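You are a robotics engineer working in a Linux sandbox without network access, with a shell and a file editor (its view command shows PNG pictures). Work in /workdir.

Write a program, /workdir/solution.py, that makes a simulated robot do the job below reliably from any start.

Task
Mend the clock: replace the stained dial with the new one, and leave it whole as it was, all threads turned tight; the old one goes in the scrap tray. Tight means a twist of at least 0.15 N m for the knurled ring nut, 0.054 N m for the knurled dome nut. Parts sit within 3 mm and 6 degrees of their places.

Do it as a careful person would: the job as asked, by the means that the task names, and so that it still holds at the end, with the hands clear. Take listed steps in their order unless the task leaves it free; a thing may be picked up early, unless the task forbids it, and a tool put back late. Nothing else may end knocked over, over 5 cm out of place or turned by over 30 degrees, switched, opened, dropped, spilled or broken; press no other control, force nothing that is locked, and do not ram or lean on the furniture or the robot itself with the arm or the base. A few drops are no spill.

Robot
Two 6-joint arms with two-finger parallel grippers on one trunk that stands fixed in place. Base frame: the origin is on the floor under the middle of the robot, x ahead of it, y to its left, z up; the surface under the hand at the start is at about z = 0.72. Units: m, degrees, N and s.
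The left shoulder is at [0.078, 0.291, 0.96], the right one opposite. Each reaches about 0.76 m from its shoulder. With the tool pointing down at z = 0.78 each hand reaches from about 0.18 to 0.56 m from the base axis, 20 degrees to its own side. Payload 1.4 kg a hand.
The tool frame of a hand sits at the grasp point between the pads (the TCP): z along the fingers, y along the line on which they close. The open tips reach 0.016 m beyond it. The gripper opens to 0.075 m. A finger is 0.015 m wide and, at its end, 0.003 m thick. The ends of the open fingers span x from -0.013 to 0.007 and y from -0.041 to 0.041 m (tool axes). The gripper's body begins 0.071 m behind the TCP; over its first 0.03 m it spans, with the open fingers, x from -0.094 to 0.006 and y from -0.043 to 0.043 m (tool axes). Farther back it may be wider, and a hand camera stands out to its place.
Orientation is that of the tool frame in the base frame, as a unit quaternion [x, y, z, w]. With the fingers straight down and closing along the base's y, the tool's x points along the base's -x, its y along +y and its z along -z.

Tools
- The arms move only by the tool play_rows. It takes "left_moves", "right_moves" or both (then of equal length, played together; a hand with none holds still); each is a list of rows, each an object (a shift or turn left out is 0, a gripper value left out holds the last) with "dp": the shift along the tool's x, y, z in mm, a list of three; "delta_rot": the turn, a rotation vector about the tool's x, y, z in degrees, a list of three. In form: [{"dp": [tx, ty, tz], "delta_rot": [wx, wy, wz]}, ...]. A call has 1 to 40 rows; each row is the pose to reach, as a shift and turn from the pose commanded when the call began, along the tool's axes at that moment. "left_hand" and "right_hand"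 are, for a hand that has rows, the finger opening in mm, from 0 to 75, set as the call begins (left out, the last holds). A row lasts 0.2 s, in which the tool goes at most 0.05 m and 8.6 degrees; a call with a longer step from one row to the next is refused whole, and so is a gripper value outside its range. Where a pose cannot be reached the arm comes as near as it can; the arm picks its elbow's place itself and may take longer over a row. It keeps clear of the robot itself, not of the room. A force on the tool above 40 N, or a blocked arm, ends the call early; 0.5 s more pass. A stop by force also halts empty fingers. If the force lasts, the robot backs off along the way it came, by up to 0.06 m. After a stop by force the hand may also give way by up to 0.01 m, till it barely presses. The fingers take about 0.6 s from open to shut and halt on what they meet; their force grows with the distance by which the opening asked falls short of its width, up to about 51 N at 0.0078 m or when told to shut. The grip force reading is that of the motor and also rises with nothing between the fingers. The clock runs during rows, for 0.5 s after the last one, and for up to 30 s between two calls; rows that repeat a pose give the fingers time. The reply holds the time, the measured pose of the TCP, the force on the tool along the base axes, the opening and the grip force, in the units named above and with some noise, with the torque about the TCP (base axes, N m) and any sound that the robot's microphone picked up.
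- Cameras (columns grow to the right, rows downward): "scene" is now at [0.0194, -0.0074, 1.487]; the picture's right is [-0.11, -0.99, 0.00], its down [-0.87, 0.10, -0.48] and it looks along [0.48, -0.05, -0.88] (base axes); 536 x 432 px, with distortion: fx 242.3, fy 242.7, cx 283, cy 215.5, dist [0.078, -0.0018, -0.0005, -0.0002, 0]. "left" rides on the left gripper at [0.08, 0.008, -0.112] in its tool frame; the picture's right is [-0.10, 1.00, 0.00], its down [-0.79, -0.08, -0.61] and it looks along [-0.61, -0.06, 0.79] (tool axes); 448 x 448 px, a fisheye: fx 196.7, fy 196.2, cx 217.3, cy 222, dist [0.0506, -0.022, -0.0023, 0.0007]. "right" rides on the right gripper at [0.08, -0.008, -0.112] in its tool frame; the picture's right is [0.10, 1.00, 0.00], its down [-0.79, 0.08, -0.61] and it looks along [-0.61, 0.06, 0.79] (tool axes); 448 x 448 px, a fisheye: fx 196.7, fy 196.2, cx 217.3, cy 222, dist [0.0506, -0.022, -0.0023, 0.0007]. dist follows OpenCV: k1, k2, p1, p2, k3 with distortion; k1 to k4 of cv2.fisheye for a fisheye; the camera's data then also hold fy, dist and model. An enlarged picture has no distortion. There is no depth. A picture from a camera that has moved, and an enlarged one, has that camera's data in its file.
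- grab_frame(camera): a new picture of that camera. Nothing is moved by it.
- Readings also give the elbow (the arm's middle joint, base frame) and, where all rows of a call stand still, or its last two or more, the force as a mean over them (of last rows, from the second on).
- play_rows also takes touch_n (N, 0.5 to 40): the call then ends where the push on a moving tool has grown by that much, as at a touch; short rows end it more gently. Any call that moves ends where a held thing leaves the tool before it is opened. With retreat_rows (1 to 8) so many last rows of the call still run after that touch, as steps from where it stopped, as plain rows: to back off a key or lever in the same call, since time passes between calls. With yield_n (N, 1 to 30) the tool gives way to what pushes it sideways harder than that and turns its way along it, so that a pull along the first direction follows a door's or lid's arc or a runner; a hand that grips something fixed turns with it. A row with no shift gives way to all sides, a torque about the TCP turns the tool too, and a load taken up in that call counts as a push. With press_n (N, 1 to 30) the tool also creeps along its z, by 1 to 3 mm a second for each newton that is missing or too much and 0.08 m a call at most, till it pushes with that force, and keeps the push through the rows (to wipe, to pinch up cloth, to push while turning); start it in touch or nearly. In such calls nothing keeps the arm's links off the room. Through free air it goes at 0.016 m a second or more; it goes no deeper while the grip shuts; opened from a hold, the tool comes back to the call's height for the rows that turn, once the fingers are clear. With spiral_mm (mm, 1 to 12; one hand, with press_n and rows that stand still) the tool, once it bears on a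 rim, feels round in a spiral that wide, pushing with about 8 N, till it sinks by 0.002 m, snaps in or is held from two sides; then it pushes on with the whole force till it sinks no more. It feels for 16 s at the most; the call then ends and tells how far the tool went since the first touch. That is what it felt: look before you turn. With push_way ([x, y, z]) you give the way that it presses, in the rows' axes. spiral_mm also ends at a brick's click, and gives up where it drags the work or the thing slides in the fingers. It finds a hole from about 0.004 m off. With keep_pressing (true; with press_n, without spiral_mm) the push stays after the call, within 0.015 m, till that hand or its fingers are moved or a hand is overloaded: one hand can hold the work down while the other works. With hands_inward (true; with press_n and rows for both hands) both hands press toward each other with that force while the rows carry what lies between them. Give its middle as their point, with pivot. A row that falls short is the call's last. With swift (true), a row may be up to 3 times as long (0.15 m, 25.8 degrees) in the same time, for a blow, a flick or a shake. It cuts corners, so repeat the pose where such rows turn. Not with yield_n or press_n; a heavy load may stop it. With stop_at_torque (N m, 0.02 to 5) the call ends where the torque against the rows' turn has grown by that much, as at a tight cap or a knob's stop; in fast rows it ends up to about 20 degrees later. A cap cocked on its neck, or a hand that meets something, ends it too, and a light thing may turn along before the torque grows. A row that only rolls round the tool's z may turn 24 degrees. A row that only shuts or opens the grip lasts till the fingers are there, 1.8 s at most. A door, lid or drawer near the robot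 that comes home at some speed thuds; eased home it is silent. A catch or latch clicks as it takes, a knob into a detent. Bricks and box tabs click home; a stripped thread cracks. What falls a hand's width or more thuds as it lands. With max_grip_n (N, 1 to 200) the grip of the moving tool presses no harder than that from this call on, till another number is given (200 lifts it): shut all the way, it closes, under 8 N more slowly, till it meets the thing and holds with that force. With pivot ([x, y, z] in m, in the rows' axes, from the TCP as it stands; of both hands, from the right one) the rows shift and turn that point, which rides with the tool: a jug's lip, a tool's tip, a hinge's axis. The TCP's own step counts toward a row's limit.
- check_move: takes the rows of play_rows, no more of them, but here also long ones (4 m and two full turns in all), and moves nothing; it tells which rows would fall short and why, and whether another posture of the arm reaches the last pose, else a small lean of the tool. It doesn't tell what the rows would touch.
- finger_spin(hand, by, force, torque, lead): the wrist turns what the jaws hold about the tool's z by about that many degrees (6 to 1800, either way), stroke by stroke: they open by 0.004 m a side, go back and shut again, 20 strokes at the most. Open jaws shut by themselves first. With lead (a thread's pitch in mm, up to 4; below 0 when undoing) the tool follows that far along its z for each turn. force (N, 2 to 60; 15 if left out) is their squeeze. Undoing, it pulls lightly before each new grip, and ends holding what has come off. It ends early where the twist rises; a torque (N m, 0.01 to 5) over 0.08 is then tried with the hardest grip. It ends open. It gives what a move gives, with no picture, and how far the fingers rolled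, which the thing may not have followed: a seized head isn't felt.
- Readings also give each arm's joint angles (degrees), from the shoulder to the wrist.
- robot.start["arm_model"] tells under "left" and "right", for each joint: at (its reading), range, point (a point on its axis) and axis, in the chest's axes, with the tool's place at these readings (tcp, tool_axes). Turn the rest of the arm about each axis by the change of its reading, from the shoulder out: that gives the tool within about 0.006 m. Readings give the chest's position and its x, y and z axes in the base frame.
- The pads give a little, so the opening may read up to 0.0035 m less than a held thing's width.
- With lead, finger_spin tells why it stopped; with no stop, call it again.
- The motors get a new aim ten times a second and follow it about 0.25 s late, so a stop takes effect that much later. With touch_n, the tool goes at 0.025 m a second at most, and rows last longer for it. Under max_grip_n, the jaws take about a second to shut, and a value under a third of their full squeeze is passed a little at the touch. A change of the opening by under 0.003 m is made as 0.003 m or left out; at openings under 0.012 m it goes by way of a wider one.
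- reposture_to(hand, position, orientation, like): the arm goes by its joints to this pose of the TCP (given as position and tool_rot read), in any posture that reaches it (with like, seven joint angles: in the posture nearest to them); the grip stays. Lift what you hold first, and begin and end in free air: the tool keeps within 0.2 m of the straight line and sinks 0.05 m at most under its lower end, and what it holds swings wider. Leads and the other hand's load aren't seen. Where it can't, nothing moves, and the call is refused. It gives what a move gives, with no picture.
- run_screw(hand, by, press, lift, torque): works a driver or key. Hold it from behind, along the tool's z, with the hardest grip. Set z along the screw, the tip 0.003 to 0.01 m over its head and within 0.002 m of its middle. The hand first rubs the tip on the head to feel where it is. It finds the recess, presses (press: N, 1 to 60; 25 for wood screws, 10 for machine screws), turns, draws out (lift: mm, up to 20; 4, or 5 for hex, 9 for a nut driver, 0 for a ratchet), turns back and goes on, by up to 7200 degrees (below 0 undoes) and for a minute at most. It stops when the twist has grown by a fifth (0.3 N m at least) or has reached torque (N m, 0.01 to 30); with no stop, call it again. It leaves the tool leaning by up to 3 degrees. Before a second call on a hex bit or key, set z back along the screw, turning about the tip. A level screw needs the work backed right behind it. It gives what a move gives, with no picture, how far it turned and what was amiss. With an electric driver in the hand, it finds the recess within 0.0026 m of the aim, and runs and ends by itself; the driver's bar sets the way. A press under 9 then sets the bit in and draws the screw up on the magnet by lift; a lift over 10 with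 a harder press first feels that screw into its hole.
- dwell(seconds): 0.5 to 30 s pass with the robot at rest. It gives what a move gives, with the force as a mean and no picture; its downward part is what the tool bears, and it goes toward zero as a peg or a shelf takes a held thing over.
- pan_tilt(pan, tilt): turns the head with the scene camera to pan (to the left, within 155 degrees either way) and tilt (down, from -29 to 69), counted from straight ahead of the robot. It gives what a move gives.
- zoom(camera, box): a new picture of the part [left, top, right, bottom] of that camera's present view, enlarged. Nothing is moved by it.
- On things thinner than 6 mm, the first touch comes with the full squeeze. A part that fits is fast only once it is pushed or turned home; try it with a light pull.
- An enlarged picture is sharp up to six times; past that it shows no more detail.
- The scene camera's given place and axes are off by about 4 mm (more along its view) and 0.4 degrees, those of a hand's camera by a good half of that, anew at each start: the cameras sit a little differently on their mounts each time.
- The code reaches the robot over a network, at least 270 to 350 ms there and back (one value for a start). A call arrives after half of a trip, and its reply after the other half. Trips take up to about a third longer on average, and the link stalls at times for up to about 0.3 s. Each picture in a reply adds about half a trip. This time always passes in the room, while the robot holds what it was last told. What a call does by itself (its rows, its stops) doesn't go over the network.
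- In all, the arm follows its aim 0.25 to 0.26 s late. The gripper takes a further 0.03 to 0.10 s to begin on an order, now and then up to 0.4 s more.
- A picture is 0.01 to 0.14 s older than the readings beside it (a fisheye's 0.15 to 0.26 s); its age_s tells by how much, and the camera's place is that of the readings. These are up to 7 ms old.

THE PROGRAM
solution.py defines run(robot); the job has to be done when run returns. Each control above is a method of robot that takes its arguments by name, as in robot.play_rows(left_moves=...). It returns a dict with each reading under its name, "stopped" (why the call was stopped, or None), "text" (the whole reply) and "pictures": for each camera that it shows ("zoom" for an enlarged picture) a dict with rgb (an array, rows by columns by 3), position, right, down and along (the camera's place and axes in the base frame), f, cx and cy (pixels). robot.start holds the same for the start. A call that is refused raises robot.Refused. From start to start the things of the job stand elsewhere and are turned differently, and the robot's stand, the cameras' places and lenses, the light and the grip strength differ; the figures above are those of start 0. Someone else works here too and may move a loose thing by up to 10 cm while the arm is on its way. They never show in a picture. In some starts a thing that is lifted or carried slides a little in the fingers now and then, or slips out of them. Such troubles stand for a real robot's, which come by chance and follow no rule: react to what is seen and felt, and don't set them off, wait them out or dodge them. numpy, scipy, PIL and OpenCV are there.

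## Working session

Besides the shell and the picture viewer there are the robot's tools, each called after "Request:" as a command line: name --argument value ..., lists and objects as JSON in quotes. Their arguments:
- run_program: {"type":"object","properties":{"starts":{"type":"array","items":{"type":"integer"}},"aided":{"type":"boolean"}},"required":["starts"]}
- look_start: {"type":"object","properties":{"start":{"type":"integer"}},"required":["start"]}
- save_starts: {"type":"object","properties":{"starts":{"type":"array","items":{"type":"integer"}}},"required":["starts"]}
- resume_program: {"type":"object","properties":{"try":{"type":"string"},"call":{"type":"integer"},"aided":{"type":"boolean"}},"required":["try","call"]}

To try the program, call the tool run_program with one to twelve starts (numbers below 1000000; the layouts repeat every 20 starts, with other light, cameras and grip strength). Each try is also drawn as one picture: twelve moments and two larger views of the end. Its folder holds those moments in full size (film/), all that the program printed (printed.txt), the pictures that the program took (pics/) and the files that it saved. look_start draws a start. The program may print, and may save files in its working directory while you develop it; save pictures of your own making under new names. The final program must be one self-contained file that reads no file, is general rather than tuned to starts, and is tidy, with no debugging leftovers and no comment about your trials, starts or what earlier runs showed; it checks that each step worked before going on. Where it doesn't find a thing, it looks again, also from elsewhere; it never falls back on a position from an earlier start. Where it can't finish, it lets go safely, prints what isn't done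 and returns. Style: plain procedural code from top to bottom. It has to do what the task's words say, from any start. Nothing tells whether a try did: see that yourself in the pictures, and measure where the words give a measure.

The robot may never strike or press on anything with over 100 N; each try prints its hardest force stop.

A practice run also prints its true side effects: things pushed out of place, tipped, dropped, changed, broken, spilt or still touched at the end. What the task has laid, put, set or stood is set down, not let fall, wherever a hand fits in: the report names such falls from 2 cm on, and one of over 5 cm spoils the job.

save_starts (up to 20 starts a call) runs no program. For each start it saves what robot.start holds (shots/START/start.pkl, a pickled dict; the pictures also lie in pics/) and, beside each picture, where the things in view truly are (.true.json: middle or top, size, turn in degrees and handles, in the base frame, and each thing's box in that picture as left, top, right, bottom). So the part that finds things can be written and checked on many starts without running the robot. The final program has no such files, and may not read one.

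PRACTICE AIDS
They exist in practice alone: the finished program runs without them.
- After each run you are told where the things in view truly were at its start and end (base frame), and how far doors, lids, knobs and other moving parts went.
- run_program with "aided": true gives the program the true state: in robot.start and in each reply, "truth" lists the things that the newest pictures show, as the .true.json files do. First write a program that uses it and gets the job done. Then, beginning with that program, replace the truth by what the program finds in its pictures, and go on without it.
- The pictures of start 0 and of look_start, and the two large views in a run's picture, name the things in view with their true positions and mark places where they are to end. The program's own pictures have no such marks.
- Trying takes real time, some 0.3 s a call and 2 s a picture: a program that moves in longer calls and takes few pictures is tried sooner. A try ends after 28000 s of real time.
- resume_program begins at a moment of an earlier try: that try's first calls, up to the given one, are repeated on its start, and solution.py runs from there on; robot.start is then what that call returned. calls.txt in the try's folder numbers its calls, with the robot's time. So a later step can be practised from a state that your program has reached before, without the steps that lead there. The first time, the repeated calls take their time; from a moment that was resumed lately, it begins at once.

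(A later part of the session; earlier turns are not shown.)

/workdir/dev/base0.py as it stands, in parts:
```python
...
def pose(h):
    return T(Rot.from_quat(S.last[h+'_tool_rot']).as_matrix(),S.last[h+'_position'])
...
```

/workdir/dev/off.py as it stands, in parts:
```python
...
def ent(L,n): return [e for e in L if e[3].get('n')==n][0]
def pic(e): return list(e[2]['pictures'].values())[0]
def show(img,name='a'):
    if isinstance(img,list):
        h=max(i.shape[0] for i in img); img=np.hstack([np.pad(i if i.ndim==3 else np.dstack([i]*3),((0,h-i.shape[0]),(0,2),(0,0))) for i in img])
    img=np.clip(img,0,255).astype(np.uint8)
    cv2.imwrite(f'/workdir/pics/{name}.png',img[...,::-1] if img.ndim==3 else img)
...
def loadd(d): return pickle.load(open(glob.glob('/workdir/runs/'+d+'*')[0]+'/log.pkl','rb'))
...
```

```bash
cd /workdir/dev; cat p3_scene.py p4_work.py
```

```text
# ---------------------------------------------------------------- the table as the head sees it

AREA = level(0.42, 0, 0, -90)       # middle of the part of the table that the hands can reach
CELL = 2.5 * MM


def take_overview():
    S.overview = call("grab_frame", camera="scene")["pictures"]["scene"]
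    S.head = camera_pose(S.overview)


def top_view(height):
    """The overview as seen from straight above at this height, and the base's x, y, z of each pixel."""
    points = apply(AREA, grid(0.55, CELL, height)[80:-90])
    return sample(S.overview, inv(S.head), points).astype(np.float32), points


def find_rims(height):
    """Poses at which a square gold rim seems to lie at this height, the likeliest first."""
    view, points = top_view(height)
    gold = cv2.GaussianBlur(goldness(view), (0, 0), 0.8)
    yaws, square, scores = np.arange(0, 90, 6), grid(0.075, CELL), []
    for yaw in yaws:
        total = 0
        for side in range(4):
            x, y, _ = np.moveaxis(apply(turn(z=-yaw - 90 * side), square), 2, 0)
            rim, inside = (np.exp(-((y - at) / CELL) ** 2) * (np.abs(x) < 0.042) for at in (0.053, 0.043))
            contrast = cv2.filter2D(gold, -1, rim / rim.sum() - inside / inside.sum())
            total = total + np.sqrt(np.clip(contrast, 0, 0.3))
        scores.append(total)
    best, which, poses = np.max(scores, axis=0), np.argmax(scores, axis=0), []
    for _ in range(8):
        _, score, _, (column, row) = cv2.minMaxLoc(best)
        if score > 0.6:
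            poses.append(level(*points[row, column], yaws[which[row, column]] - 90))
        cv2.circle(best, (column, row), int(0.07 / CELL), 0, -1)
    return poses


def confirm_dial(guess, height):
    """Read the print of a supposed dial in an enlarged picture; gives its pose if its face lies at this height."""
    pose = inv(S.head) @ level(*guess[:2, 3], height, heading(guess))
    picture = zoom("scene", apply(pose, ring(75 * MM)))
    if picture is None:
        return None
    yaws = [quarter + off for quarter in (0, 90, 180, 270) for off in (-4, 0, 4)]
    pose, score = match_face(picture, pose, 16 * MM, yaws, (0.98, 1.02))
    pose, ticks = fit_ticks(picture, pose, 100.0) if score > 0.3 else (pose, 0)
    pose = S.head @ pose
    if ticks < 10 or abs(pose[2, 3] - height) > 15 * MM:
        return None
    ray = pose[:3, 3] - S.head[:3, 3]
    return level(*(S.head[:3, 3] + ray * (height - S.head[2, 3]) / ray[2]), heading(pose))


def redness(rgb):
    return (rgb[..., 0] - np.maximum(rgb[..., 1], rgb[..., 2])) / (rgb[..., 0] + 20)


def find_dial(height, avoid=()):
    """A dial whose face lies at this height, away from the given poses."""
    for guess in find_rims(height + 8 * MM):
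        if all(norm(guess[:2, 3] - pose[:2, 3]) > 0.08 for pose in avoid):
            dial = confirm_dial(guess, height)
            if dial is not None:
                return dial
    return None


def find_tray():
    view, points = top_view(TABLE + 16 * MM)
    red = cv2.morphologyEx((redness(view) > 0.45).astype(np.uint8), cv2.MORPH_OPEN, np.ones((3, 3)))
    for outline in cv2.findContours(red, cv2.RETR_EXTERNAL, cv2.CHAIN_APPROX_NONE)[0]:
        (column, row), sides, angle = cv2.minAreaRect(outline)
        if all(0.15 < side * CELL < 0.21 for side in sides) and cv2.contourArea(outline) > 0.8 * np.prod(sides):
            return level(*points[int(row), int(column), :2], TABLE + 4 * MM, -angle)
    return None


def search(what, finder):
    """Run a finder on new overviews, with the head turned several ways, until it gives something."""
    for pan, tilt in ((0, 60), (18, 55), (-18, 55), (0, 68), (0, 48)):
        if norm(np.subtract(S.reply["head pan, tilt"], (pan, tilt))) > 3:
            call("pan_tilt", pan=pan, tilt=tilt)
            S.overview = None
        if S.overview is None:
            take_overview()
        found = finder()
        if found is not None:
            return found
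        S.overview = None
    raise Trouble("the %s is nowhere to be seen" % what)


def clearance(lifted=None):
    """For each pixel of the top view: how far the nearest thing or table edge is, and where the pixel lies."""
    view, points = top_view(TABLE)
    view = cv2.GaussianBlur(view, (0, 0), 1.0) + 10
    light = view.mean(axis=2)
    tint = view / light[..., None]
    near = np.abs(norm(points[..., :2] - S.clock[:2, 3], axis=2) - 0.14) < 0.03
    bare = norm(tint - np.median(tint[near], axis=0), axis=2) < 0.12
    bare &= np.abs(np.log(light / np.median(light[near]))) < 0.45
    for pose, half in ((S.dial, 0.07), (S.clock, 0.08), (S.tray, 0.09)):
        under = np.abs(apply(inv(pose), points)[..., :2]).max(axis=2) < half
        bare[under] = pose is lifted
    return cv2.distanceTransform(np.pad(bare, 1).astype(np.uint8), cv2.DIST_L2, 5)[1:-1, 1:-1] * CELL, points


# ---------------------------------------------------------------- working on the shaft
# Heights are counted from the face of the dial on the clock.

DEPTH = 2 * MM                # the finger ends stay this far over a gripped part's underside
SHAFT = 31 * MM               # height of the shaft's tip
ABOVE = 50 * MM               # a height at which the finger ends clear everything on the clock
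CARRY = TABLE + SLAB + PLATE + SHAFT + 14 * MM      # base z at which a thing is carried clear of the shaft


def hold(pose, z, yaw=0.0, pitch=None):
    """Pose of finger ends that straddle the axis of a frame; at yaw 0 the camera is on its -y side."""
    return pose @ level(0, 0, z, 90 + yaw) @ DOWN @ turn(y=-(S.pitch if pitch is None else pitch))


def height(arm):
    return where(arm)[2, 3] - S.clock[2, 3]


def choose_arm():
    """The arm, lean of the tool and range of yaw that turn things on the shaft best."""
    arms = sorted(S.arms.values(), key=lambda arm: norm(arm.points[0][:2] - S.clock[:2, 3]))
    for pitch in (0, 4, 8, 12):
        for arm in arms:
            span = [0, 0]
            for end, step in ((0, -6), (1, 6)):
                while abs(span[end]) < 220 and posture(arm, hold(S.clock, ABOVE, span[end] + step, pitch)) is not None:
                    span[end] += step
            if span[1] - span[0] > 180 and span[0] < -12 and span[1] > 12:
                S.arm, S.pitch, S.span = arm, pitch, (span[0] + 6, span[1] - 6)
                return
    raise Trouble("neither hand reaches the clock")


def crowding(goal):
    """How badly a hand at this pose crowds the case, the tray, the parts on the table and what stands behind."""
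    points = apply(goal, BULK)
    over = points[:, 2] - TABLE
    boxes = [(S.clock @ shift(y=-6 * MM), 76 * MM, SLAB + 2 * MM), (S.clock, 15 * MM, 75 * MM)]
    boxes += [(part.pose, 12 * MM + part.blade, part.height + 4 * MM) for part in S.parts if part.pose is not None]
    boxes += [(S.tray, 85 * MM, 30 * MM)] if norm(goal[:2, 3] - S.tray[:2, 3]) > 0.08 else []
    cost = 0.0
    for pose, half, top in boxes:
        room = np.abs(apply(inv(pose), points)[:, :2]).max(axis=1) - half
        cost += (np.clip(1 - room / (12 * MM), 0, 3) * (over < top)).max() * 2
    behind = apply(inv(S.clock), points)[:, 1] - 0.4 * over - 0.11
    return cost + max(behind.max(), 0) / 0.04 + 5 * (over[BULK[:, 2] < 0] < 12 * MM).any()


def choose_spots(parts):
    """A bare place on the table for each part, near the clock and within the working arm's reach."""
    room, points = clearance()
    local = apply(inv(S.clock), points)
    cost = 0.3 * norm(local[..., :2], axis=2) + 0.15 * norm(points[..., :2] - S.arm.points[0][:2], axis=2)
    cost += (local[..., 1] > 0.05) + 0.3 * np.maximum(0.28 - points[..., 0], 0)
    for part in parts:
        order = np.argsort(cost - np.minimum(room, 0.05), axis=None)[:6000:15]
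        spots = (level(*points.reshape(-1, 3)[index], heading(S.clock) + yaw)
                 for index in order if room.flat[index] > 0.028 for yaw in (0, 45, -45, 90, -90))
        for spot in spots:
            tip = norm(points - apply(spot, (0, part.blade, 0)), axis=2)
            if room.flat[tip.argmin()] > 0.018 and crowding(hold(spot, 0)) < 0.1 and all(
                    posture(S.arm, hold(spot @ shift(y=y), z)) is not None for y, z in ((-0.012, 0), (0.012, 0.09))):
                break
        else:
            raise Trouble("there is no room to lay the %s down" % part.name)
        part.spot = spot
        taken = np.minimum(tip, norm(points - spot[:3, 3], axis=2) - part.width / 2)
        room = np.minimum(room, np.maximum(taken - 0.004, 0))


def home(arm, goal, dial=None, side=2 * MM, up=1.2 * MM, hop=7 * MM):
    """Hop onto a pose from above until the finger ends are on it; with a dial, as measured on that dial."""
    for attempt in range(8):
        error = miss(goal, where(arm))
        if attempt or norm(error[:2]) > side or abs(error[2]) > up:
            move(arm, shift(z=hop) @ goal, goal, step=4 * MM)
            learn_sag(arm, 0.4)
        if dial is not None and not look(arm, dial):
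            raise Trouble("the dial is out of sight")
        error = miss(goal, where(arm))
        slackness = 1 + 0.12 * attempt
        if norm(error[:2]) < side * slackness and abs(error[2]) < up * slackness:
            return
    raise Trouble("the %s hand does not get to its place" % arm.name)


def swing(arm, heights, yaws, wait=0, end=(), **options):
    """Turn the fingers about the shaft between two yaws while their height changes, after so many rows of waiting."""
    count = int(abs(yaws[1] - yaws[0]) / 14) + 1
    goals = [hold(S.clock, np.interp(share, np.linspace(0, 1, len(heights)), heights), np.interp(share, (0, 1), yaws))
             for share in np.arange(1, count + 1) / count]
    return play(arm, [arm.want] * wait + line(arm, goals + list(end), spin=15), swift=True, **options)


def holding(arm, part):
    return abs(arm.gap - part.width + 1.2 * MM) < 2.2 * MM


def come_over(arm, yaw=0.0):
    """Bring the hand over the shaft and correct its reckoning there."""
    travel(arm, hold(S.clock, ABOVE + 10 * MM, yaw))
    if not look(arm, S.clock, 12 * MM):
        raise Trouble("the dial is out of sight")


def loosen(arm, part, wide):
    """Break a nut loose with the hardest grip and a slow turn."""
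    z, first = part.seat + DEPTH, S.span[0]
    for _ in range(5):
        home(arm, hold(S.clock, z, first), S.clock, side=1.2 * MM, up=1 * MM)
        fingers(arm, 0, 6, max_grip_n=200)
        if holding(arm, part):
            move(arm, hold(S.clock, z, first + 45), spin=3)
        free = holding(arm, part) and twisting(arm) < 0.11
        dbg('loosen', part.name)
        swing(arm, (z + 6 * MM,), (first + 45, first), wait=3, gap=wide)
        if free:
            return
    raise Trouble("the %s does not loosen" % part.name)


def unscrew(part):
    arm, (first, last) = S.arm, S.span
    wide, z = part.width + 8 * MM, part.seat + DEPTH
    come_over(arm, first)
    move(arm, hold(S.clock, ABOVE - 5 * MM, first), gap=wide)
    look(arm, S.clock)
    loosen(arm, part, wide)
    for stroke in range(30):
        home(arm, hold(S.clock, z, first), S.clock if stroke % 3 == 0 else None, up=1.5 * MM)
        before = height(arm)
        swing(arm, (z, z + 7 * MM), (first, last), wait=5, gap=0, max_grip_n=30)
        dbg('turned', stroke, before / MM, part.name)
        if height(arm) > before + 4.2 * MM and holding(arm, part):
            move(arm, hold(S.clock, z + 16 * MM, last), step=3 * MM)
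            if height(arm) > before + 8 * MM and holding(arm, part):
                move(arm, hold(S.clock, SHAFT + 12 * MM, last), step=5 * MM)
                return
        if holding(arm, part):
            z = min(z + part.lead * (last - first) / 360, part.seat + DEPTH + 6 * part.lead)
        swing(arm, (z + 6 * MM,), (last, first), wait=2, end=[hold(S.clock, z + rise * MM, first) for rise in (3, 0)], gap=wide)
        learn_sag(arm, 0.4)
    raise Trouble("the %s does not come off" % part.name)


def pull(part):
    arm, z = S.arm, part.seat + DEPTH
    come_over(arm)
    move(arm, hold(S.clock, ABOVE - 10 * MM), gap=part.width + 12 * MM)
    look(arm, S.clock)
    home(arm, hold(S.clock, z), S.clock)
    fingers(arm, 0, 5, max_grip_n=45)
    before = height(arm)
    for lift in range(10, 100, 6):
        move(arm, hold(S.clock, z + lift * MM), step=3 * MM)
        dbg('pull', lift, before / MM)
        if height(arm) > before + 5 * MM:
            break
    move(arm, hold(S.clock, SHAFT + 12 * MM), step=4 * MM)


def park(part):
    arm = S.arm
    travel(arm, raised(hold(part.spot, 0), CARRY))
    move(arm, hold(part.spot, 14 * MM), step=20 * MM)
    move(arm, hold(part.spot, -8 * MM), step=3 * MM)
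    dbg('down', part.name)
    fingers(arm, part.width + 14 * MM)
    move(arm, hold(part.spot, 25 * MM), step=6 * MM)
    seen = see_part(arm, part, part.spot)
    dbg('parked', part.name)
    part.pose = part.spot
    move(arm, raised(hold(part.spot, 0), CARRY))
```

```bash
cd /workdir/dev; cat p5_dial.py p6_back.py; echo ------; cat dev_hooks.py e_common.py e18.py; echo -----; cat e14.py; cat mk.sh
```

```text
# ---------------------------------------------------------------- moving the dials

WALL = 53 * MM                # from a dial's middle to the middle of its rim


def grip_costs(arm, dial):
    """For each way to take a dial by its rim, how awkward it is at this place; infinite if out of reach."""
    costs = []
    for grip in RIM_GRIPS:
        ends = [posture(arm, pose @ grip) for pose in (raised(dial, CARRY), dial)]
        if any(q is None for q in ends):
            costs.append(np.inf)
        else:
            stretch = max(0, 50 - np.degrees(ends[0][2])) / 40 + max(0, 14 - min(slack(arm, q) for q in ends)) / 10
            costs.append(crowding(dial @ grip) + stretch + np.degrees(np.arccos(-grip[2, 2])) / 40)
    return np.array(costs)


def best_carry(source, goals):
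    """The cheapest (cost, arm, grip, goal) that takes a dial from the source to one of the goals."""
    best = (np.inf, None, None, None)
    for arm in S.arms.values():
        first = grip_costs(arm, source)
        for goal in goals if np.isfinite(first).any() else ():
            costs = first + grip_costs(arm, goal)
            if costs.min() < best[0]:
                best = (costs.min(), arm, RIM_GRIPS[costs.argmin()], goal)
    return best


RIM_GRIPS = [hold(turn(z=wall) @ shift(WALL), 5.5 * MM * abs(np.sin(np.radians(pitch))), yaw, pitch)
             for wall in (0, 90, 180, 270) for yaw in (0, 180) for pitch in (0, 12, -12, 24, -24, 36)]


def take_dial(arm, dial, grip):
    """Lift a dial by its rim; gives its pose in the hand, or None."""
    make_way(arm)
    travel(arm, raised(dial, CARRY) @ grip, gap=22 * MM)
    if not look(arm, dial, 20 * MM):
        return None
    move(arm, shift(z=18 * MM) @ dial @ grip, step=15 * MM)
    look(arm, dial)
    home(arm, shift(z=1 * MM) @ dial @ grip, dial, side=2.5 * MM, up=1.5 * MM)
    fingers(arm, 0, 6, max_grip_n=40)
    dbg('dial gripped', 'stained dial', 'new dial', arm=arm)
    move(arm, shift(z=14 * MM) @ dial @ grip, step=3 * MM)
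    dbg('dial lifted', 'stained dial', 'new dial', arm=arm)
    move(arm, raised(dial, CARRY) @ grip, step=8 * MM)
    held = see_dial(arm, where(arm) @ inv(grip))
    dbg('dial up', 'stained dial', 'new dial', None if held is None else (miss(held @ grip, np.eye(4)) * [1e3, 1e3, 1e3, 57.3, 57.3, 57.3]).round(1), arm=arm)
    return held


def lay_dial(arm, held, goal):
    """Carry the held dial to a level place and set it down."""
    travel(arm, raised(goal, CARRY) @ inv(held), pace=0.6, load=held)
    dbg('dial carried', 'stained dial', 'new dial', arm=arm)
    move(arm, shift(z=14 * MM) @ goal @ inv(held), step=15 * MM)
    move(arm, shift(z=-8 * MM) @ goal @ inv(held), step=3 * MM)
    dbg('dial down', 'stained dial', 'new dial', arm=arm)
    fingers(arm, 14 * MM)
    move(arm, shift(z=20 * MM) @ goal @ inv(held), raised(goal, CARRY) @ inv(held), step=10 * MM)
    dbg('dial laid', 'stained dial', 'new dial', arm=arm)


def scrap_dial():
    goals = [S.tray @ level(0, 0, PLATE, yaw) for yaw in (0, 90, 180, 270)]
    cost, arm, grip, goal = best_carry(S.clock, goals)
    say('scrap', cost, arm.name, grip[:3, 3], grip[:3, 2])
    held = take_dial(arm, S.clock, grip)
    lay_dial(arm, held, goal @ shift(*(-0.1 * grip[:2, 3])))
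    say('in tray', see_dial(arm, goal) is not None)


def choose_stopover():
    """A bare place and a turn at which to lay the new dial down, so that another grip brings it to the clock."""
    room, points = clearance(S.dial)
    worth = np.minimum(room, 0.09) - 0.1 * norm(points[..., :2] - (0.38, 0.15), axis=2)
    worth[apply(inv(S.clock), points)[..., 1] > 0.08] = -1
    best = (np.inf, None)
    for _ in range(5):
        index = np.unravel_index(worth.argmax(), worth.shape)
        for yaw in range(0, 360, 45) if room[index] > 0.07 else ():
            stop = level(*points[index][:2], TABLE + PLATE, heading(S.clock) + yaw)
            edge = apply(inv(stop), points)[..., :2]
            if room[np.abs(edge).max(axis=2) < 0.056].min() > 0.012:
                cost = best_carry(stop, [S.clock])[0]
                cost += best_carry(S.dial, [stop])[0] if cost < best[0] else 0
                best = (cost, stop) if cost < best[0] else best
        worth[norm(points - points[index], axis=2) < 0.06] = -1
    return best


# ---------------------------------------------------------------- putting the parts back

def flush():
    """Height of the finger ends' middle when their lower edge rests on something."""
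    return 6 * MM * np.sin(np.radians(S.pitch))


def spot_part(arm, part, span, swing):
    """Measure a part that lies on the table again."""
    seen = see_part(arm, part, part.pose, span, swing)
    if seen is not None:
        found = where(arm) @ seen
        part.pose = level(*found[:2, 3], TABLE, heading(found))
    return seen is not None


def fetch(part):
    """Take a part from the table with the finger ends flush with its underside; gives its pose in the hand, or None."""
    arm = S.arm
    travel(arm, raised(hold(part.pose, 0), CARRY), gap=part.width + 18 * MM)
    move(arm, hold(part.pose, 28 * MM), step=15 * MM)
    if not spot_part(arm, part, 20 * MM, 15):
        return None
    aim = np.zeros(3)
    for attempt in range(6):
        goal = part.pose @ shift(*aim)
        if attempt:
            home(arm, hold(goal, 4 * MM), side=1 * MM, up=2 * MM)
        move(arm, hold(goal, -3 * MM if attempt else -7 * MM), step=3 * MM)
        dbg('landed', part.name)
        trust(arm, raised(where(arm), TABLE + flush()))
        if not spot_part(arm, part, 8 * MM, 6):
            return None
        off = (inv(part.pose) @ where(arm))[:3, 3] * (1, 1, 0)
        say('  off', off / MM)
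        if abs(off[0]) < 2.5 * MM and abs(off[1]) < 1.2 * MM:
            break
        aim -= 0.7 * off * (attempt > 0)
    fingers(arm, 0, 6, max_grip_n=40)
    move(arm, hold(part.pose, 20 * MM), step=5 * MM)
    held = see_held(arm, part)
    dbg('fetched', part.name)
    move(arm, raised(hold(part.pose, 0), CARRY))
    part.pose = None
    return held


def see_held(arm, part):
    if not holding(arm, part):
        return None
    return see_part(arm, part, where(arm) @ inv(hold(np.eye(4), flush())), 8 * MM, 12)


def lower(arm, goal, within, name, tries=25):
    """Sink toward a pose in short steps until this near; where the held thing catches, hop and try again."""
    stuck = 0
    while stuck < tries:
        above = where(arm)[2, 3] - goal[2, 3]
        move(arm, shift(z=max(above - 7 * MM, within - 7 * MM)) @ goal, step=2.5 * MM)
        now = where(arm)[2, 3] - goal[2, 3]
        dbg('lower', name, str((miss(where(arm), goal)[:3] / MM).round(1)))
        if now < within:
            return True
        if now > above - 2.5 * MM:
            stuck += 1
            move(arm, shift(z=now + 4 * MM) @ goal, step=4 * MM)
    return False


def put_on(arm, part, z, yaw):
    """Bring the held part over the shaft and down it to this height; gives the hand's pose there, or None."""
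    come_over(arm, yaw)
    held = see_held(arm, part)
    if held is None:
        return None
    goal = S.clock @ level(0, 0, z, yaw) @ inv(held)
    home(arm, shift(z=SHAFT + 4 * MM - z) @ goal, S.clock, side=1.3 * MM, up=2 * MM)
    return goal if lower(arm, goal, 2.5 * MM if part.blade else 1 * MM, part.name) else None


def push_on(part):
    """Slide the held hand down its pipe, pointing at 12, and press it home."""
    arm = S.arm
    S.heard = ""
    goal = put_on(arm, part, part.seat, 0)
    if goal is None:
        return False
    for force in range(8, 35, 5):
        if "snap" not in S.heard:
            press(arm, force)
            dbg('press', force, part.name)
    move(arm, goal, step=4 * MM)
    fingers(arm, part.width + 10 * MM)
    move(arm, hold(S.clock, ABOVE - 10 * MM), step=6 * MM)
    look(arm, S.clock)
    seen = see_part(arm, part, S.clock @ shift(z=part.seat))
    dbg('pushed', part.name)
    return True


def turn_in(arm, z, yaws, **options):
    """Turn the fingers slowly about the shaft, and stand still a moment so that the torque reads steadily."""
    count = int(abs(yaws[1] - yaws[0]) / 6.5) + 1
    path = line(arm, [hold(S.clock, z, yaw) for yaw in np.linspace(*yaws, count + 1)[1:]], spin=7)
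    return play(arm, path + path[-1:] * 3, **options)


def yaw_of(arm):
    return S.span[0] + (heading(inv(S.clock) @ where(arm)) - 90 - S.span[0] + 60) % 360 - 60


def tighten(arm, part, z, idle):
    """Turn on in small steps with the hardest grip until the twist is well over what is asked."""
    fingers(arm, 0, 3, max_grip_n=200)
    yaw, firm = yaw_of(arm), 0
    for step in range(20):
        if yaw - 3 < S.span[0] or not holding(arm, part):
            break
        turn_in(arm, z, (yaw, yaw - 3))
        yaw -= 3
        dbg('tighten', yaw, part.name)
        twist_ = twisting(arm) - idle
        firm = firm + 1 if twist_ > 1.3 * part.tight + 0.015 else 0
        if firm > 1 and twist_ > 1.6 * part.tight + 0.015 or firm > 4:
            return True
    return False


def screw_on(part):
    """Start the held nut on its thread, run it down stroke by stroke and tighten it."""
    arm, (first, last) = S.arm, S.span
    wide, z = part.width + 8 * MM, part.seat + 6 * part.lead
    for _ in range(4):
        if put_on(arm, part, z, last) is None:
            return False
        turn_in(arm, z + flush() - 3 * MM, (last, first))
        before = height(arm)
        dbg('started', part.name)
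        move(arm, hold(S.clock, z + flush() + 8 * MM, first), step=3 * MM)
        dbg('tug', before / MM, part.name)
        if height(arm) < before + 5 * MM:
            break
        move(arm, hold(S.clock, ABOVE, first), step=5 * MM)
    else:
        return False
    move(arm, hold(S.clock, z + flush(), first), step=4 * MM)
    idle = [0.06]
    for stroke in range(25):
        z = max(z - part.lead * (last - yaw_of(arm)) / 360, part.seat)
        swing(arm, (z + DEPTH + 5 * MM,), (yaw_of(arm), last), wait=3, end=[hold(S.clock, z + DEPTH + rise * MM, last) for rise in (3, 0)], gap=wide)
        learn_sag(arm, 0.3)
        home(arm, hold(S.clock, z + DEPTH, last), S.clock if stroke % 3 == 0 else None, up=1.5 * MM)
        fingers(arm, 0, 5, max_grip_n=30)
        reply = turn_in(arm, z + DEPTH - 1 * MM, (last, first), stop_at_torque=0.03 + 0.3 * part.tight)
        dbg('stroke', stroke, yaw_of(arm), part.name)
        if not reply["stopped"]:
            idle.append(twisting(arm))
        elif tighten(arm, part, z + DEPTH, np.median(idle)):
            fingers(arm, wide)
            move(arm, hold(S.clock, ABOVE, yaw_of(arm)), step=6 * MM)
            dbg('tight', np.median(idle), part.name)
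            return True
    return False
------


# ======== dev only
import pickle, json, os, sys, traceback, copy
np.set_printoptions(precision=2, suppress=True, linewidth=200)
LOG=[]
_call=call
def snapshot():
    return copy.deepcopy({k:v for k,v in vars(S).items() if k not in ('robot','lenses','picture','reply','dbg','overview','first')})
def call(name, **kw):
    r=_call(name,**kw)
    S.n=getattr(S,'n',0)+1
    LOG.append((name,copy.deepcopy(kw),r,snapshot(),[f.name for f in traceback.extract_stack()[:-1] if f.filename.endswith('solution.py')][2:]))
    if 'left_position' in r:
        ex=[l for l in r['text'].split('\n') if not l.startswith(('left_','right_','chest','head','time_s')) and 'joints allow' not in l]
        if ex: say('   [%d %s]'%(S.n,name),[x[:150] for x in ex])
    return r
def checkpoint(name):
    say('== checkpoint',name,'call',S.n)
    d=snapshot(); d['lenses']=S.lenses; d['reply']=S.reply; d['first']=getattr(S,'first',None)
    pickle.dump(d,open('ck_%s.pkl'%name,'wb'))
def restore(robot,path):
    vars(S).update(pickle.load(open(path,'rb'))); S.robot=robot; S.overview=None; S.heard=''
def truth(name,r=None):
    for t in (r or S.reply).get('truth',[]):
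        if t['name']==name and 'centre' in t: return t
def st(arm,tag='',ref=None):
    ref=S.clock if ref is None else ref
    P=inv(ref)@where(arm); r=S.reply
    print('%-10s n=%d t=%.0f'%(tag,S.n,r['time_s']),'tip',P[:3,3]/MM,'z',np.degrees(P[:2,2]),'yaw %.1f'%wrap(heading(P)-90),'gap %.1f'%(arm.gap/MM),'grip',r[arm.name+'_grip_force'],'F',r[arm.name+'_force'],'Tz',r[arm.name+'_torque'][2])
def run(robot):
    try: main(robot)
    except Exception as e:
        say(traceback.format_exc(limit=-4)); print('EXC',repr(e))
    finally:
        pickle.dump(LOG,open('log.pkl','wb'))
def begin(robot):
    S.robot=robot; S.reply=robot.start; S.lenses=robot.start['pictures']; S.n=0; S.heard=''
    S.arms={h:make_arm(robot.start,h) for h in ('left','right')}
    LOG.append(('start',{},robot.start,snapshot(),[]))
def snap(arm,half=22*MM,at=(0,0,0)):
    return zoom(arm.name,apply(inv(arm.eye)@shift(*at),np.vstack([ring(half,-8*MM),ring(half,8*MM)])))
def say(*a): print(*a,file=DBG,flush=True)
DBG=open('dbg.txt','w')
def dbg(tag,*more,arm=None):
    arm=arm or S.arm; P=inv(S.clock)@where(arm); r=S.reply; ex=[]
    for m in more:
        t=isinstance(m,str) and [t for t in r.get('truth',[]) if m in t['name'] and 'centre' in t]
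        ex.append('%s yaw %s tilt %s z %s'%(t[0]['centre'][:2],t[0]['yaw'],t[0]['tilt'],t[0]['foot_top_z'][0]) if t else '%.1f'%m if isinstance(m,float) else str(m))
    say('%s n%d t%.0f'%(tag,S.n,r['time_s']),(P[:3,3]/MM).round(1),'tilt',np.degrees(P[:2,2]).round(1),'gap %.1f'%(arm.gap/MM),'F',r[arm.name+'_force'],'T','%.2f'%twisting(arm),'lag6 %.1f'%np.degrees(arm.aim-arm.q)[5],*ex)
def setup(robot):
    begin(robot); S.overview=None
    S.parts=make_parts()
    for arm in S.arms.values(): rest(arm)
    S.clock=search('clock',lambda:find_dial(TABLE+SLAB+PLATE)); S.dial=search('new dial',lambda:find_dial(TABLE+PLATE,[S.clock])); S.tray=search('tray',find_tray)
    choose_arm(); choose_spots(S.parts)
    print(S.arm.name,S.pitch,S.span,[(inv(S.clock)@p.spot)[:2,3] for p in S.parts])
    S.first=S.overview
    travel(S.arm,hold(S.parts[0].spot,0.09),gap=75*MM); print('eye',calibrate_eye(S.arm))
def main(robot):
    restore(robot,CK); arm=S.arm
    for part in S.parts[2::-1]:
        checkpoint('on_'+part.name.split()[0])
        held=fetch(part)
        say(part.name,(screw_on if part.lead else push_on)(part))
-----
def main(robot):
    setup(robot)
    for p in S.parts:
        checkpoint(p.name.split()[0])
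        (unscrew if p.lead else pull)(p); park(p)
    checkpoint('scrap')
    scrap_dial()
    checkpoint('bare')
    make_way(S.arm); travel(S.arm,hold(S.clock,0.06)); snap(S.arm,75*MM,(0,0,0.06)); snap(S.arm,25*MM,(0,0,0.05))
    for a in S.arms.values(): rest(a)
    take_overview(); zoom('scene',apply(inv(S.head)@S.clock,ring(0.11)))
    cost,arm,grip,goal=best_carry(S.dial,[S.clock])
    if cost>2:
        c2,stop=choose_stopover(); say('stopover',cost,c2,None if stop is None else (stop[:2,3],heading(stop)))
        if c2<cost+1.5:
            _,arm,grip,_=best_carry(S.dial,[stop]); lay_dial(arm,take_dial(arm,S.dial,grip),stop); S.dial=stop
            cost,arm,grip,goal=best_carry(S.dial,[S.clock])
    checkpoint('new')
    say('new',cost,arm.name,grip[:3,3],grip[:3,2])
    held=take_dial(arm,S.dial,grip); S.held=held; S.carrier=arm.name
    checkpoint('held')
    travel(arm,raised(S.clock,CARRY+0.02)@inv(held),pace=0.6,load=held)
    for z in (0.02,0.0):
        move(arm,raised(S.clock,CARRY+z)@inv(held))
        zoom(arm.name,apply(inv(where(arm)@arm.eye)@S.clock,ring(0.11))); dbg('hover','new dial','case',arm=arm)
#!/bin/sh
cd /workdir/dev; cat p[0-9]_*.py dev_hooks.py e_common.py $1 > ../solution.py; python3 -m py_compile ../solution.py; date
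```

Request:
resume_program --try "024_start2" --call 292 --aided true

```text
start 2: the program ran to its end; ended at 839 s after 83 calls; force stops 0; side effects: none; picture: runs/025_start2/film.png
truly, at the start (base frame, m): new dial middle [0.442, 0.132, 0.727], turned 98.0 degrees; knurled ring nut middle [0.42, -0.09, 0.757], turned -90.0 degrees; hour hand middle [0.432, -0.09, 0.765], turned -90.0 degrees; minute hand middle [0.439, -0.09, 0.774], turned -90.0 degrees; knurled dome nut middle [0.42, -0.09, 0.784], turned -90.0 degrees; stained dial middle [0.42, -0.09, 0.757], turned -90.0 degrees; scrap tray top [0.49, -0.35, 0.724], turned -90.0 degrees; onyx clock case middle [0.414, -0.09, 0.752], turned -90.0 degrees; scrap tray middle [0.49, -0.35, 0.734], turned -90.0 degrees; rose attar vial middle [0.41, 0.395, 0.75], turned -78.0 degrees; leaflet middle [0.691, 0.013, 0.853], turned -85.0 degrees; round gem middle [0.42, -0.56, 0.726], turned -90.0 degrees; khus attar vial middle [0.36, 0.475, 0.75], turned -55.0 degrees
truly, at the end (base frame, m): new dial middle [0.442, 0.132, 0.727], turned 98.0 degrees; knurled ring nut middle [0.42, -0.09, 0.757], turned -65.0 degrees; hour hand middle [0.432, -0.09, 0.765], turned -91.0 degrees; minute hand middle [0.439, -0.09, 0.774], turned -90.0 degrees; stained dial middle [0.42, -0.09, 0.757], turned -91.0 degrees; onyx clock case middle [0.414, -0.09, 0.752], turned -91.0 degrees; khus attar vial middle [0.36, 0.475, 0.75], turned -55.0 degrees; rose attar vial middle [0.41, 0.395, 0.75], turned -78.0 degrees; scrap tray middle [0.49, -0.35, 0.734], turned -90.0 degrees; leaflet middle [0.691, 0.013, 0.853], turned -85.0 degrees; jasmine attar vial middle [0.49, 0.475, 0.75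], turned -110.0 degrees; attar gift stand middle [0.44, 0.655, 0.732], turned -90.0 degrees
```

```bash
cd /workdir; cat runs/025_start2/dbg.txt | cut -c1-230; cat runs/025_start2/printed.txt | tail -5
```

```text
== checkpoint on_hour call 292
   see hour hand n295 0.63 [-1.02  3.47] -0.0
landed n296 t720 [ -18.8 -134.4  -32.7] tilt [ 1.1 -1.2] gap 31.6 F [-2.0, -2.5, 7.8] T 0.06 lag6 0.0 [0.297, -0.066] yaw -45.0 tilt 0 z 0.72
   see hour hand n297 0.56 [-0.4 -1.4] 0.5
  off [ 1.78 -5.22  0.  ]
landed n299 t724 [ -22.7 -133.   -32.9] tilt [ 0.5 -0.5] gap 31.6 F [1.7, 1.7, 6.9] T 0.04 lag6 -0.6 [0.297, -0.066] yaw -45.0 tilt 0 z 0.72
   see hour hand n300 0.57 [ 0.11 -0.2 ] -0.5
  off [-0.07 -1.24  0.  ]
landed n304 t732 [ -25.1 -130.7  -33.1] tilt [-0.1 -0. ] gap 31.6 F [0.8, 1.1, 5.2] T 0.08 lag6 0.1 [0.297, -0.066] yaw -45.0 tilt 0 z 0.72
   see hour hand n305 0.56 [0.52 0.26] 0.0
  off [-0.65  1.87 -0.  ]
landed n308 t738 [ -21.5 -132.2  -33. ] tilt [-0.1 -0. ] gap 31.6 F [-0.5, 1.2, 5.2] T 0.01 lag6 0.1 [0.297, -0.066] yaw -45.0 tilt 0 z 0.72
   see hour hand n309 0.56 [0.91 0.01] 0.0
  off [-0.12 -1.8   0.  ]
landed n314 t746 [ -21.5 -130.3  -33. ] tilt [ 0.1 -0.2] gap 31.6 F [0.6, 0.2, 4.5] T 0.03 lag6 -0.1 [0.297, -0.066] yaw -45.0 tilt 0 z 0.72
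   see hour hand n315 0.56 [-0.26 -0.19] 0.0
  off [ 1.51 -0.29  0.  ]
   see hour hand n318 0.66 [-0.01  0.56] 1.5
fetched n318 t751 [ -19.7 -133.7  -14.1] tilt [ 0.6 -0.5] gap 14.8 F [0.2, -0.8, -0.5] T 0.01 lag6 -0.0 [0.296, -0.069] yaw -44.0 tilt 0 z 0.736
   look n321 [ 1.12 -0.83  1.23] [-0.16 -0.01 -0.59]
   see hour hand n322 0.68 [-0.13  0.55] 1.0
   look n324 [-0.71  0.5  -0.63] [ 0.12 -0.03  0.12]
   look n326 [-0.1   0.63  0.06] [ 0.08  0.11 -0.01]
lower n327 t764 [ 0.8 -1.6 29.1] tilt [0.2 0. ] gap 14.8 F [-0.1, 0.8, -0.2] T 0.01 lag6 -0.1 [0.431, -0.091] yaw -90.0 tilt 0 z 0.782 [-1.1 -0.7 21.1]
lower n328 t765 [ 0.3 -1.3 23.7] tilt [0.2 0.1] gap 14.8 F [-0.4, -0.4, 0.4] T 0.05 lag6 -0.1 [0.431, -0.091] yaw -90.0 tilt 1 z 0.777 [-0.8 -0.2 15.7]
lower n329 t767 [ 0.4 -1.6 17.7] tilt [0.2 0. ] gap 14.8 F [-0.2, 0.5, 1.9] T 0.06 lag6 -0.1 [0.431, -0.091] yaw -90.0 tilt 0 z 0.771 [-1.  -0.3  9.7]
lower n330 t768 [ 0.  -1.1 11. ] tilt [0.1 0.2] gap 14.8 F [-0.1, 1.1, 0.9] T 0.04 lag6 -0.1 [0.432, -0.091] yaw -90.0 tilt 1 z 0.764 [-0.6  0.1  3. ]
lower n331 t770 [ 0.3 -0.8  8.5] tilt [0.1 0.2] gap 14.8 F [1.0, 0.6, 3.4] T 0.06 lag6 -0.1 [0.432, -0.091] yaw -90.0 tilt 1 z 0.762 [-0.3 -0.1  0.5]
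press n332 t772 [-0.4 -1.5  6.9] tilt [0.3 0.2] gap 14.8 F [1.0, -0.4, 11.4] T 0.04 lag6 0.1 8 [0.431, -0.091] yaw -90.0 tilt 1 z 0.762
   [333 play_rows] ['heard: snap']
press n333 t774 [-1.6 -2.4  5.1] tilt [0.2 0.5] gap 14.8 F [-0.9, -1.1, 13.9] T 0.02 lag6 0.3 13 [0.432, -0.09] yaw -90.0 tilt 1 z 0.761
   look n337 [-0.63 -0.92  1.12] [ 0.06 -0.07  0.18]
   see hour hand n338 0.56 [ 0.18 -0.18] 0.5
pushed n338 t781 [ 0.7 -1.  39.5] tilt [ 0.1 -0.2] gap 25.8 F [-1.7, -0.6, -1.2] T 0.01 lag6 -0.5 [0.432, -0.09] yaw -91.0 tilt 0 z 0.761
hour hand True
== checkpoint on_minute call 338
   see minute hand n341 0.67 [ 3.41 -0.07] 0.5
landed n342 t790 [ 107.2 -127.9  -35. ] tilt [ 0.1 -0.5] gap 30.8 F [-1.1, -1.0, 7.0] T 0.07 lag6 -0.2 [0.299, -0.209] yaw -135.0 tilt 0 z 0.72
   see minute hand n343 0.66 [-0.2  -0.78] -0.0
  off [ 2.92 -0.35  0.  ]
landed n346 t796 [ 106.3 -127.8  -33.1] tilt [ 0.1 -0.3] gap 30.8 F [-1.3, -1.6, 8.6] T 0.05 lag6 0.1 [0.299, -0.209] yaw -135.0 tilt 0 z 0.72
   see minute hand n347 0.67 [ 0.06 -0.26] -0.0
  off [ 2.07 -0.69 -0.  ]
   see minute hand n350 0.69 [-0.07  0.82] 3.5
fetched n350 t802 [ 104.9 -124.9  -10.7] tilt [-0.  -0.1] gap 11.8 F [0.3, -0.3, -1.7] T 0.01 lag6 0.3 [0.302, -0.209] yaw -131.0 tilt 0 z 0.739
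   look n353 [ 0.33 -2.35  3.44] [-0.23 -0.07  0.16]
   see minute hand n354 0.68 [-0.12  1.01] 5.5
   look n356 [ 0.77  2.65 -1.07] [ 0.19  0.09 -0.41]
   look n358 [ 0.47 -0.06  0.24] [-0.04 -0.04  0.05]
lower n359 t814 [ 0.3 -2.  29. ] tilt [ 0.1 -0.2] gap 11.8 F [-1.2, -0.2, 1.6] T 0.02 lag6 0.0 [0.439, -0.091] yaw -90.0 tilt 1 z 0.782 [-1.  -0.3 12. ]
lower n360 t816 [ 0.2 -1.8 24.5] tilt [ 0.1 -0.3] gap 11.8 F [-0.7, -0.6, 3.5] T 0.07 lag6 -0.0 [0.439, -0.091] yaw -90.0 tilt 1 z 0.778 [-0.8 -0.2  7.5]
lower n361 t817 [-0.1 -1.8 24.3] tilt [ 0.1 -0.3] gap 11.8 F [-0.4, 0.4, 3.1] T 0.04 lag6 -0.0 [0.439, -0.091] yaw -90.0 tilt 1 z 0.778 [-0.8  0.1  7.3]
lower n363 t820 [-0.1 -1.3 22.4] tilt [-0.2  0.2] gap 11.8 F [-0.2, 0.7, 1.4] T 0.00 lag6 0.0 [0.439, -0.091] yaw -90.0 tilt 1 z 0.775 [-0.3  0.2  5.4]
lower n364 t821 [-0.3 -1.3 17.1] tilt [-0.2  0. ] gap 11.8 F [-0.2, 0.1, 2.7] T 0.05 lag6 0.0 [0.439, -0.09] yaw -90.0 tilt 1 z 0.771 [-0.3  0.3  0.1]
   [365 play_rows] ['heard: snap']
press n365 t823 [-0.2 -1.1 14.8] tilt [0.  0.1] gap 11.8 F [1.3, 0.7, 9.7] T 0.01 lag6 0.3 8 [0.439, -0.09] yaw -90.0 tilt 1 z 0.77
   look n369 [-1.85 -1.64  1.17] [0.03 0.09 0.32]
   see minute hand n370 0.48 [-1.03 -0.98] -1.5
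pushed n370 t829 [ 2.2  1.5 37.6] tilt [ 0.1 -0.4] gap 22.8 F [-0.5, 0.0, -1.6] T 0.04 lag6 -0.5 [0.439, -0.09] yaw -90.0 tilt 0 z 0.77
minute hand True
== checkpoint on_dome call 370
   see dome nut n373 0.03 [ 6.56 -1.06] -0.0
   look n375 [-1.57  4.35  1.54] [ 0.15 -0.1  -0.25]
dome nut False
```

View /workdir/runs/025_start2/film.png

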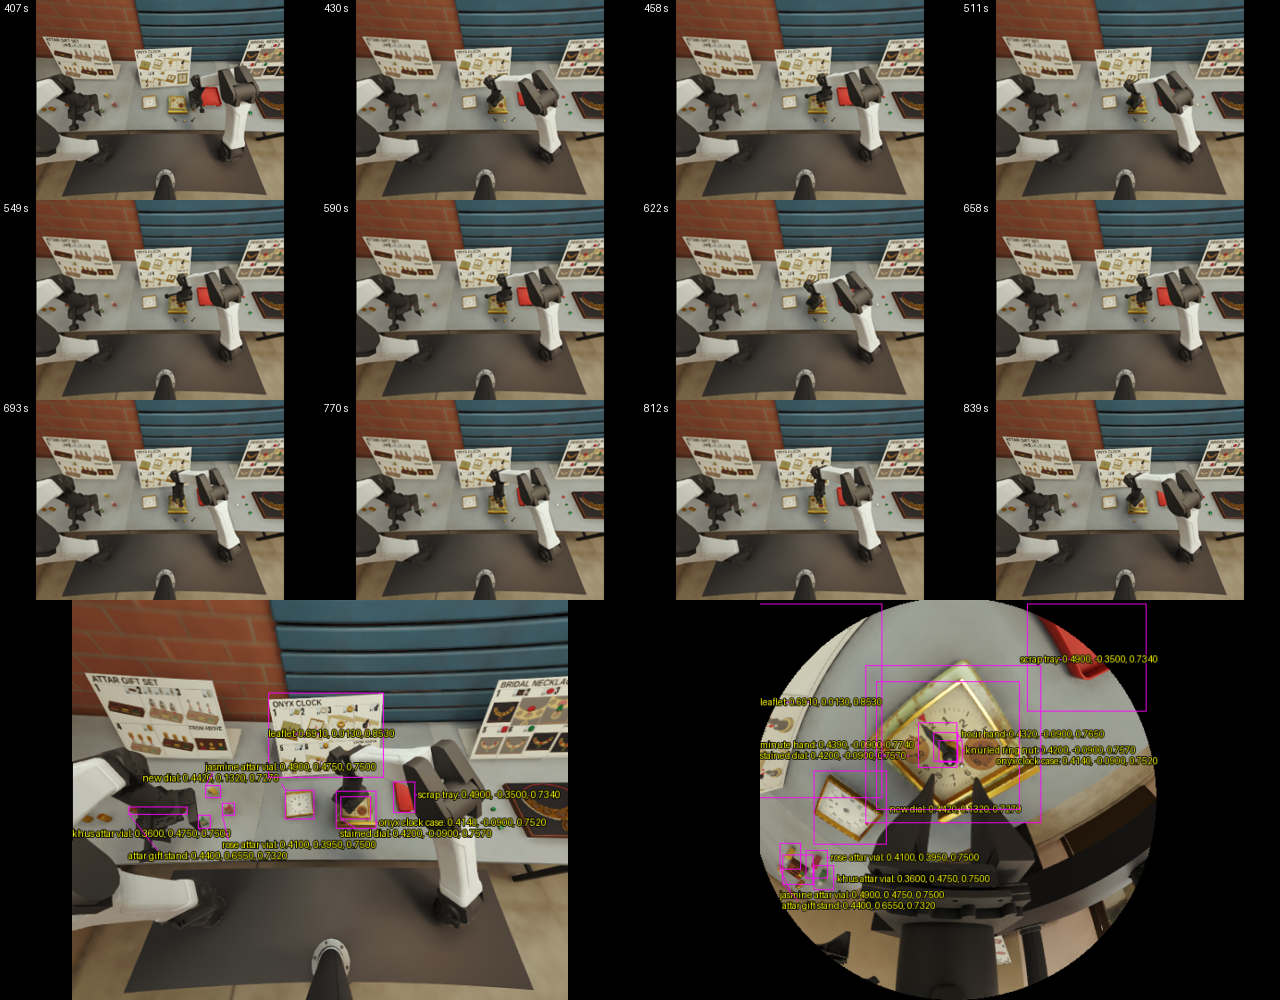

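```bash
cd /workdir; grep -n "dome" runs/018_start2/dbg.txt | tail -8 | cut -c1-250; ls runs/025_start2/pics | tail -12; cat dev/mon.py; cat dev/off.py
```

```text
1:== checkpoint dome call 9
28:   see dome nut n76 0.59 [-0.2  -3.92] -0.0
407_zoom.json
407_zoom.png
410_zoom.json
410_zoom.png
421_zoom.json
421_zoom.png
422_zoom.json
422_zoom.png
425_zoom.json
425_zoom.png
427_zoom.json
427_zoom.png
# usage: mon.py run cols width call numbers...  (pictures by call index in log)
import sys,pickle,glob,cv2,numpy as np
d=glob.glob('/workdir/runs/%03d_*'%int(sys.argv[1]))[0] if sys.argv[1].isdigit() else sys.argv[1]
L=pickle.load(open(d+'/log.pkl','rb')); cols,w=int(sys.argv[2]),int(sys.argv[3])
P={(e[3].get('n',0)):(e,p) for e in L for p in e[2].get('pictures',{}).values()}
sel=[]
for a in sys.argv[4:]:
    if a.isdigit(): sel.append(int(a))
    elif '-' in a and a[0].isdigit(): lo,hi=map(int,a.split('-')); sel+=[k for k in P if lo<=k<=hi]
    else: sel+=[k for k,(e,p) in P.items() if a in e[4]]
ims=[]
for k in sel:
    if k not in P: continue
    im=P[k][1]['rgb']; s=w/max(im.shape[:2]); im=cv2.resize(im,None,fx=s,fy=s,interpolation=cv2.INTER_AREA if s<1 else cv2.INTER_CUBIC)
    im=(255*(im/255.)**0.8).astype(np.uint8)
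    c=np.zeros((w,w,3),np.uint8); c[:im.shape[0],:im.shape[1]]=im[:w,:w]; cv2.putText(c,str(k),(4,16),0,0.55,(0,255,0),2); ims.append(c)
cols=min(cols,len(ims))
while len(ims)%cols: ims.append(np.zeros_like(ims[0]))
cv2.imwrite('/workdir/pics/a.png',np.vstack([np.hstack(ims[i:i+cols]) for i in range(0,len(ims),cols)])[...,::-1])
import glob,pickle,os
for f in sorted(glob.glob('/workdir/dev/p[0-9]_*.py')): exec(compile(open(f).read(),f,'exec'))
np.set_printoptions(precision=2, suppress=True, linewidth=200)
def load(n):
    d=glob.glob('/workdir/runs/%03d_*'%n)[0]
    return pickle.load(open(d+'/log.pkl','rb'))
def ent(L,n): return [e for e in L if e[3].get('n')==n][0]
def pic(e): return list(e[2]['pictures'].values())[0]
def show(img,name='a'):
    if isinstance(img,list):
        h=max(i.shape[0] for i in img); img=np.hstack([np.pad(i if i.ndim==3 else np.dstack([i]*3),((0,h-i.shape[0]),(0,2),(0,0))) for i in img])
    img=np.clip(img,0,255).astype(np.uint8)
    cv2.imwrite(f'/workdir/pics/{name}.png',img[...,::-1] if img.ndim==3 else img)
def gridlines(im,step):
    im=im.copy(); im[::step]=im[::step]*0.5+[0,127,0]; im[:,::step]=im[:,::step]*0.5+[0,127,0]; return im
def loadd(d): return pickle.load(open(glob.glob('/workdir/runs/'+d+'*')[0]+'/log.pkl','rb'))
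say=print
def overlay(picture,part,pose,half=0.03):
    cell=0.0002; m=outline(part,inv(pose)[:3,3],0,cell); h=len(m)//2
    im=sample(picture,pose,grid(h*cell,cell)).astype(np.float32); im=255*(im/255)**0.7
    e=cv2.Canny((m*255).astype(np.uint8),50,100)>0; im[e]=[0,255,0]
    if part.blade: im=im[:h+70,h-90:h+90]
    return im
```

```bash
cd /workdir; python3 - <<'E'
import sys; sys.path.insert(0,'dev')
from off import *
L=loadd('025_start2'); e=ent(L,373); a=pic(e)['rgb']
print([ (p.name,None if p.pose is None else p.pose[:3,3]) for p in e[3]['parts']])
for n in (296,300,342,371,372):
    e=ent(L,n); print(n,[(t['name'],t.get('centre'),t.get('tilt')) for t in e[2].get('truth',[]) if 'dome' in t['name']])
L2=loadd('018_start2'); b=pic(ent(L2,76))['rgb']
for n in range(70,120):
    try: e=ent(L2,n)
    except: continue
    print(n,[(t.get('centre'),t.get('tilt')) for t in e[2].get('truth',[]) if 'dome' in t['name']],end=' ')
show([a,b])
E
```

```text
[('dome nut', array([ 0.29, -0.12,  0.72])), ('minute hand', None), ('hour hand', None), ('ring nut', None)]
296 [('knurled dome nut', [0.285, -0.137, 0.726], 0)]
300 [('knurled dome nut', [0.285, -0.137, 0.726], 0)]
342 [('knurled dome nut', [0.285, -0.137, 0.726], 0)]
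371 [('knurled dome nut', [0.285, -0.137, 0.726], 0)]
372 [('knurled dome nut', [0.281, -0.059, 0.726], 0)]
70 [([0.419, -0.093, 0.798], 0)] 71 [([0.287, -0.136, 0.8], 0)] 72 [([0.286, -0.136, 0.739], 0)] 73 [([0.285, -0.137, 0.726], 0)] 74 [([0.285, -0.137, 0.726], 0)] 75 [([0.285, -0.137, 0.726], 0)] 76 [([0.285, -0.137, 0.726], 0)] 77 [([0.285, -0.137, 0.726], 0)] 78 [([0.285, -0.137, 0.726], 0)] 79 [([0.285, -0.137, 0.726], 0)] 80 [([0.285, -0.137, 0.726], 0)] 81 [([0.285, -0.137, 0.726], 0)] 82 [([0.285, -0.137, 0.726], 0)] 83 [([0.285, -0.137, 0.726], 0)] 84 [([0.285, -0.137, 0.726], 0)] 85 [([0.285, -0.137, 0.726], 0)] 86 [([0.285, -0.137, 0.726], 0)] 87 [([0.285, -0.137, 0.726], 0)] 88 [([0.285, -0.137, 0.726], 0)] 89 [([0.285, -0.137, 0.726], 0)] 90 [([0.285, -0.137, 0.726], 0)] 91 [([0.285, -0.137, 0.726], 0)] 92 [([0.285, -0.137, 0.726], 0)] 93 [([0.285, -0.137, 0.726], 0)] 94 [([0.285, -0.137, 0.726], 0)] 95 [([0.285, -0.137, 0.726], 0)] 96 [([0.285, -0.137, 0.726], 0)] 97 [([0.285, -0.137, 0.726], 0)] 98 [([0.285, -0.137, 0.726], 0)] 99 [([0.285, -0.137, 0.726], 0)] 100 [([0.285, -0.137, 0.726], 0)] 101 [([0.285, -0.137, 0.726], 0)] 102 [([0.285, -0.137, 0.726], 0)] 103 [([0.285, -0.137, 0.726], 0)] 104 [([0.285, -0.137, 0.726], 0)] 105 [([0.285, -0.137, 0.726], 0)] 106 [([0.285, -0.137, 0.726], 0)] 107 [([0.285, -0.137, 0.726], 0)] 108 [([0.285, -0.137, 0.726], 0)] 109 [([0.285, -0.137, 0.726], 0)] 110 [([0.285, -0.137, 0.726], 0)] 111 [([0.285, -0.137, 0.726], 0)] 112 [([0.285, -0.137, 0.726], 0)] 113 [([0.285, -0.137, 0.726], 0)] 114 [([0.285, -0.137, 0.726], 0)] 115 [([0.285, -0.137, 0.726], 0)] 116 [([0.285, -0.137, 0.726], 0)] 117 [([0.285, -0.137, 0.726], 0)] 118 [([0.285, -0.137, 0.726], 0)] 119 [([0.285, -0.137, 0.726], 0)] 
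```

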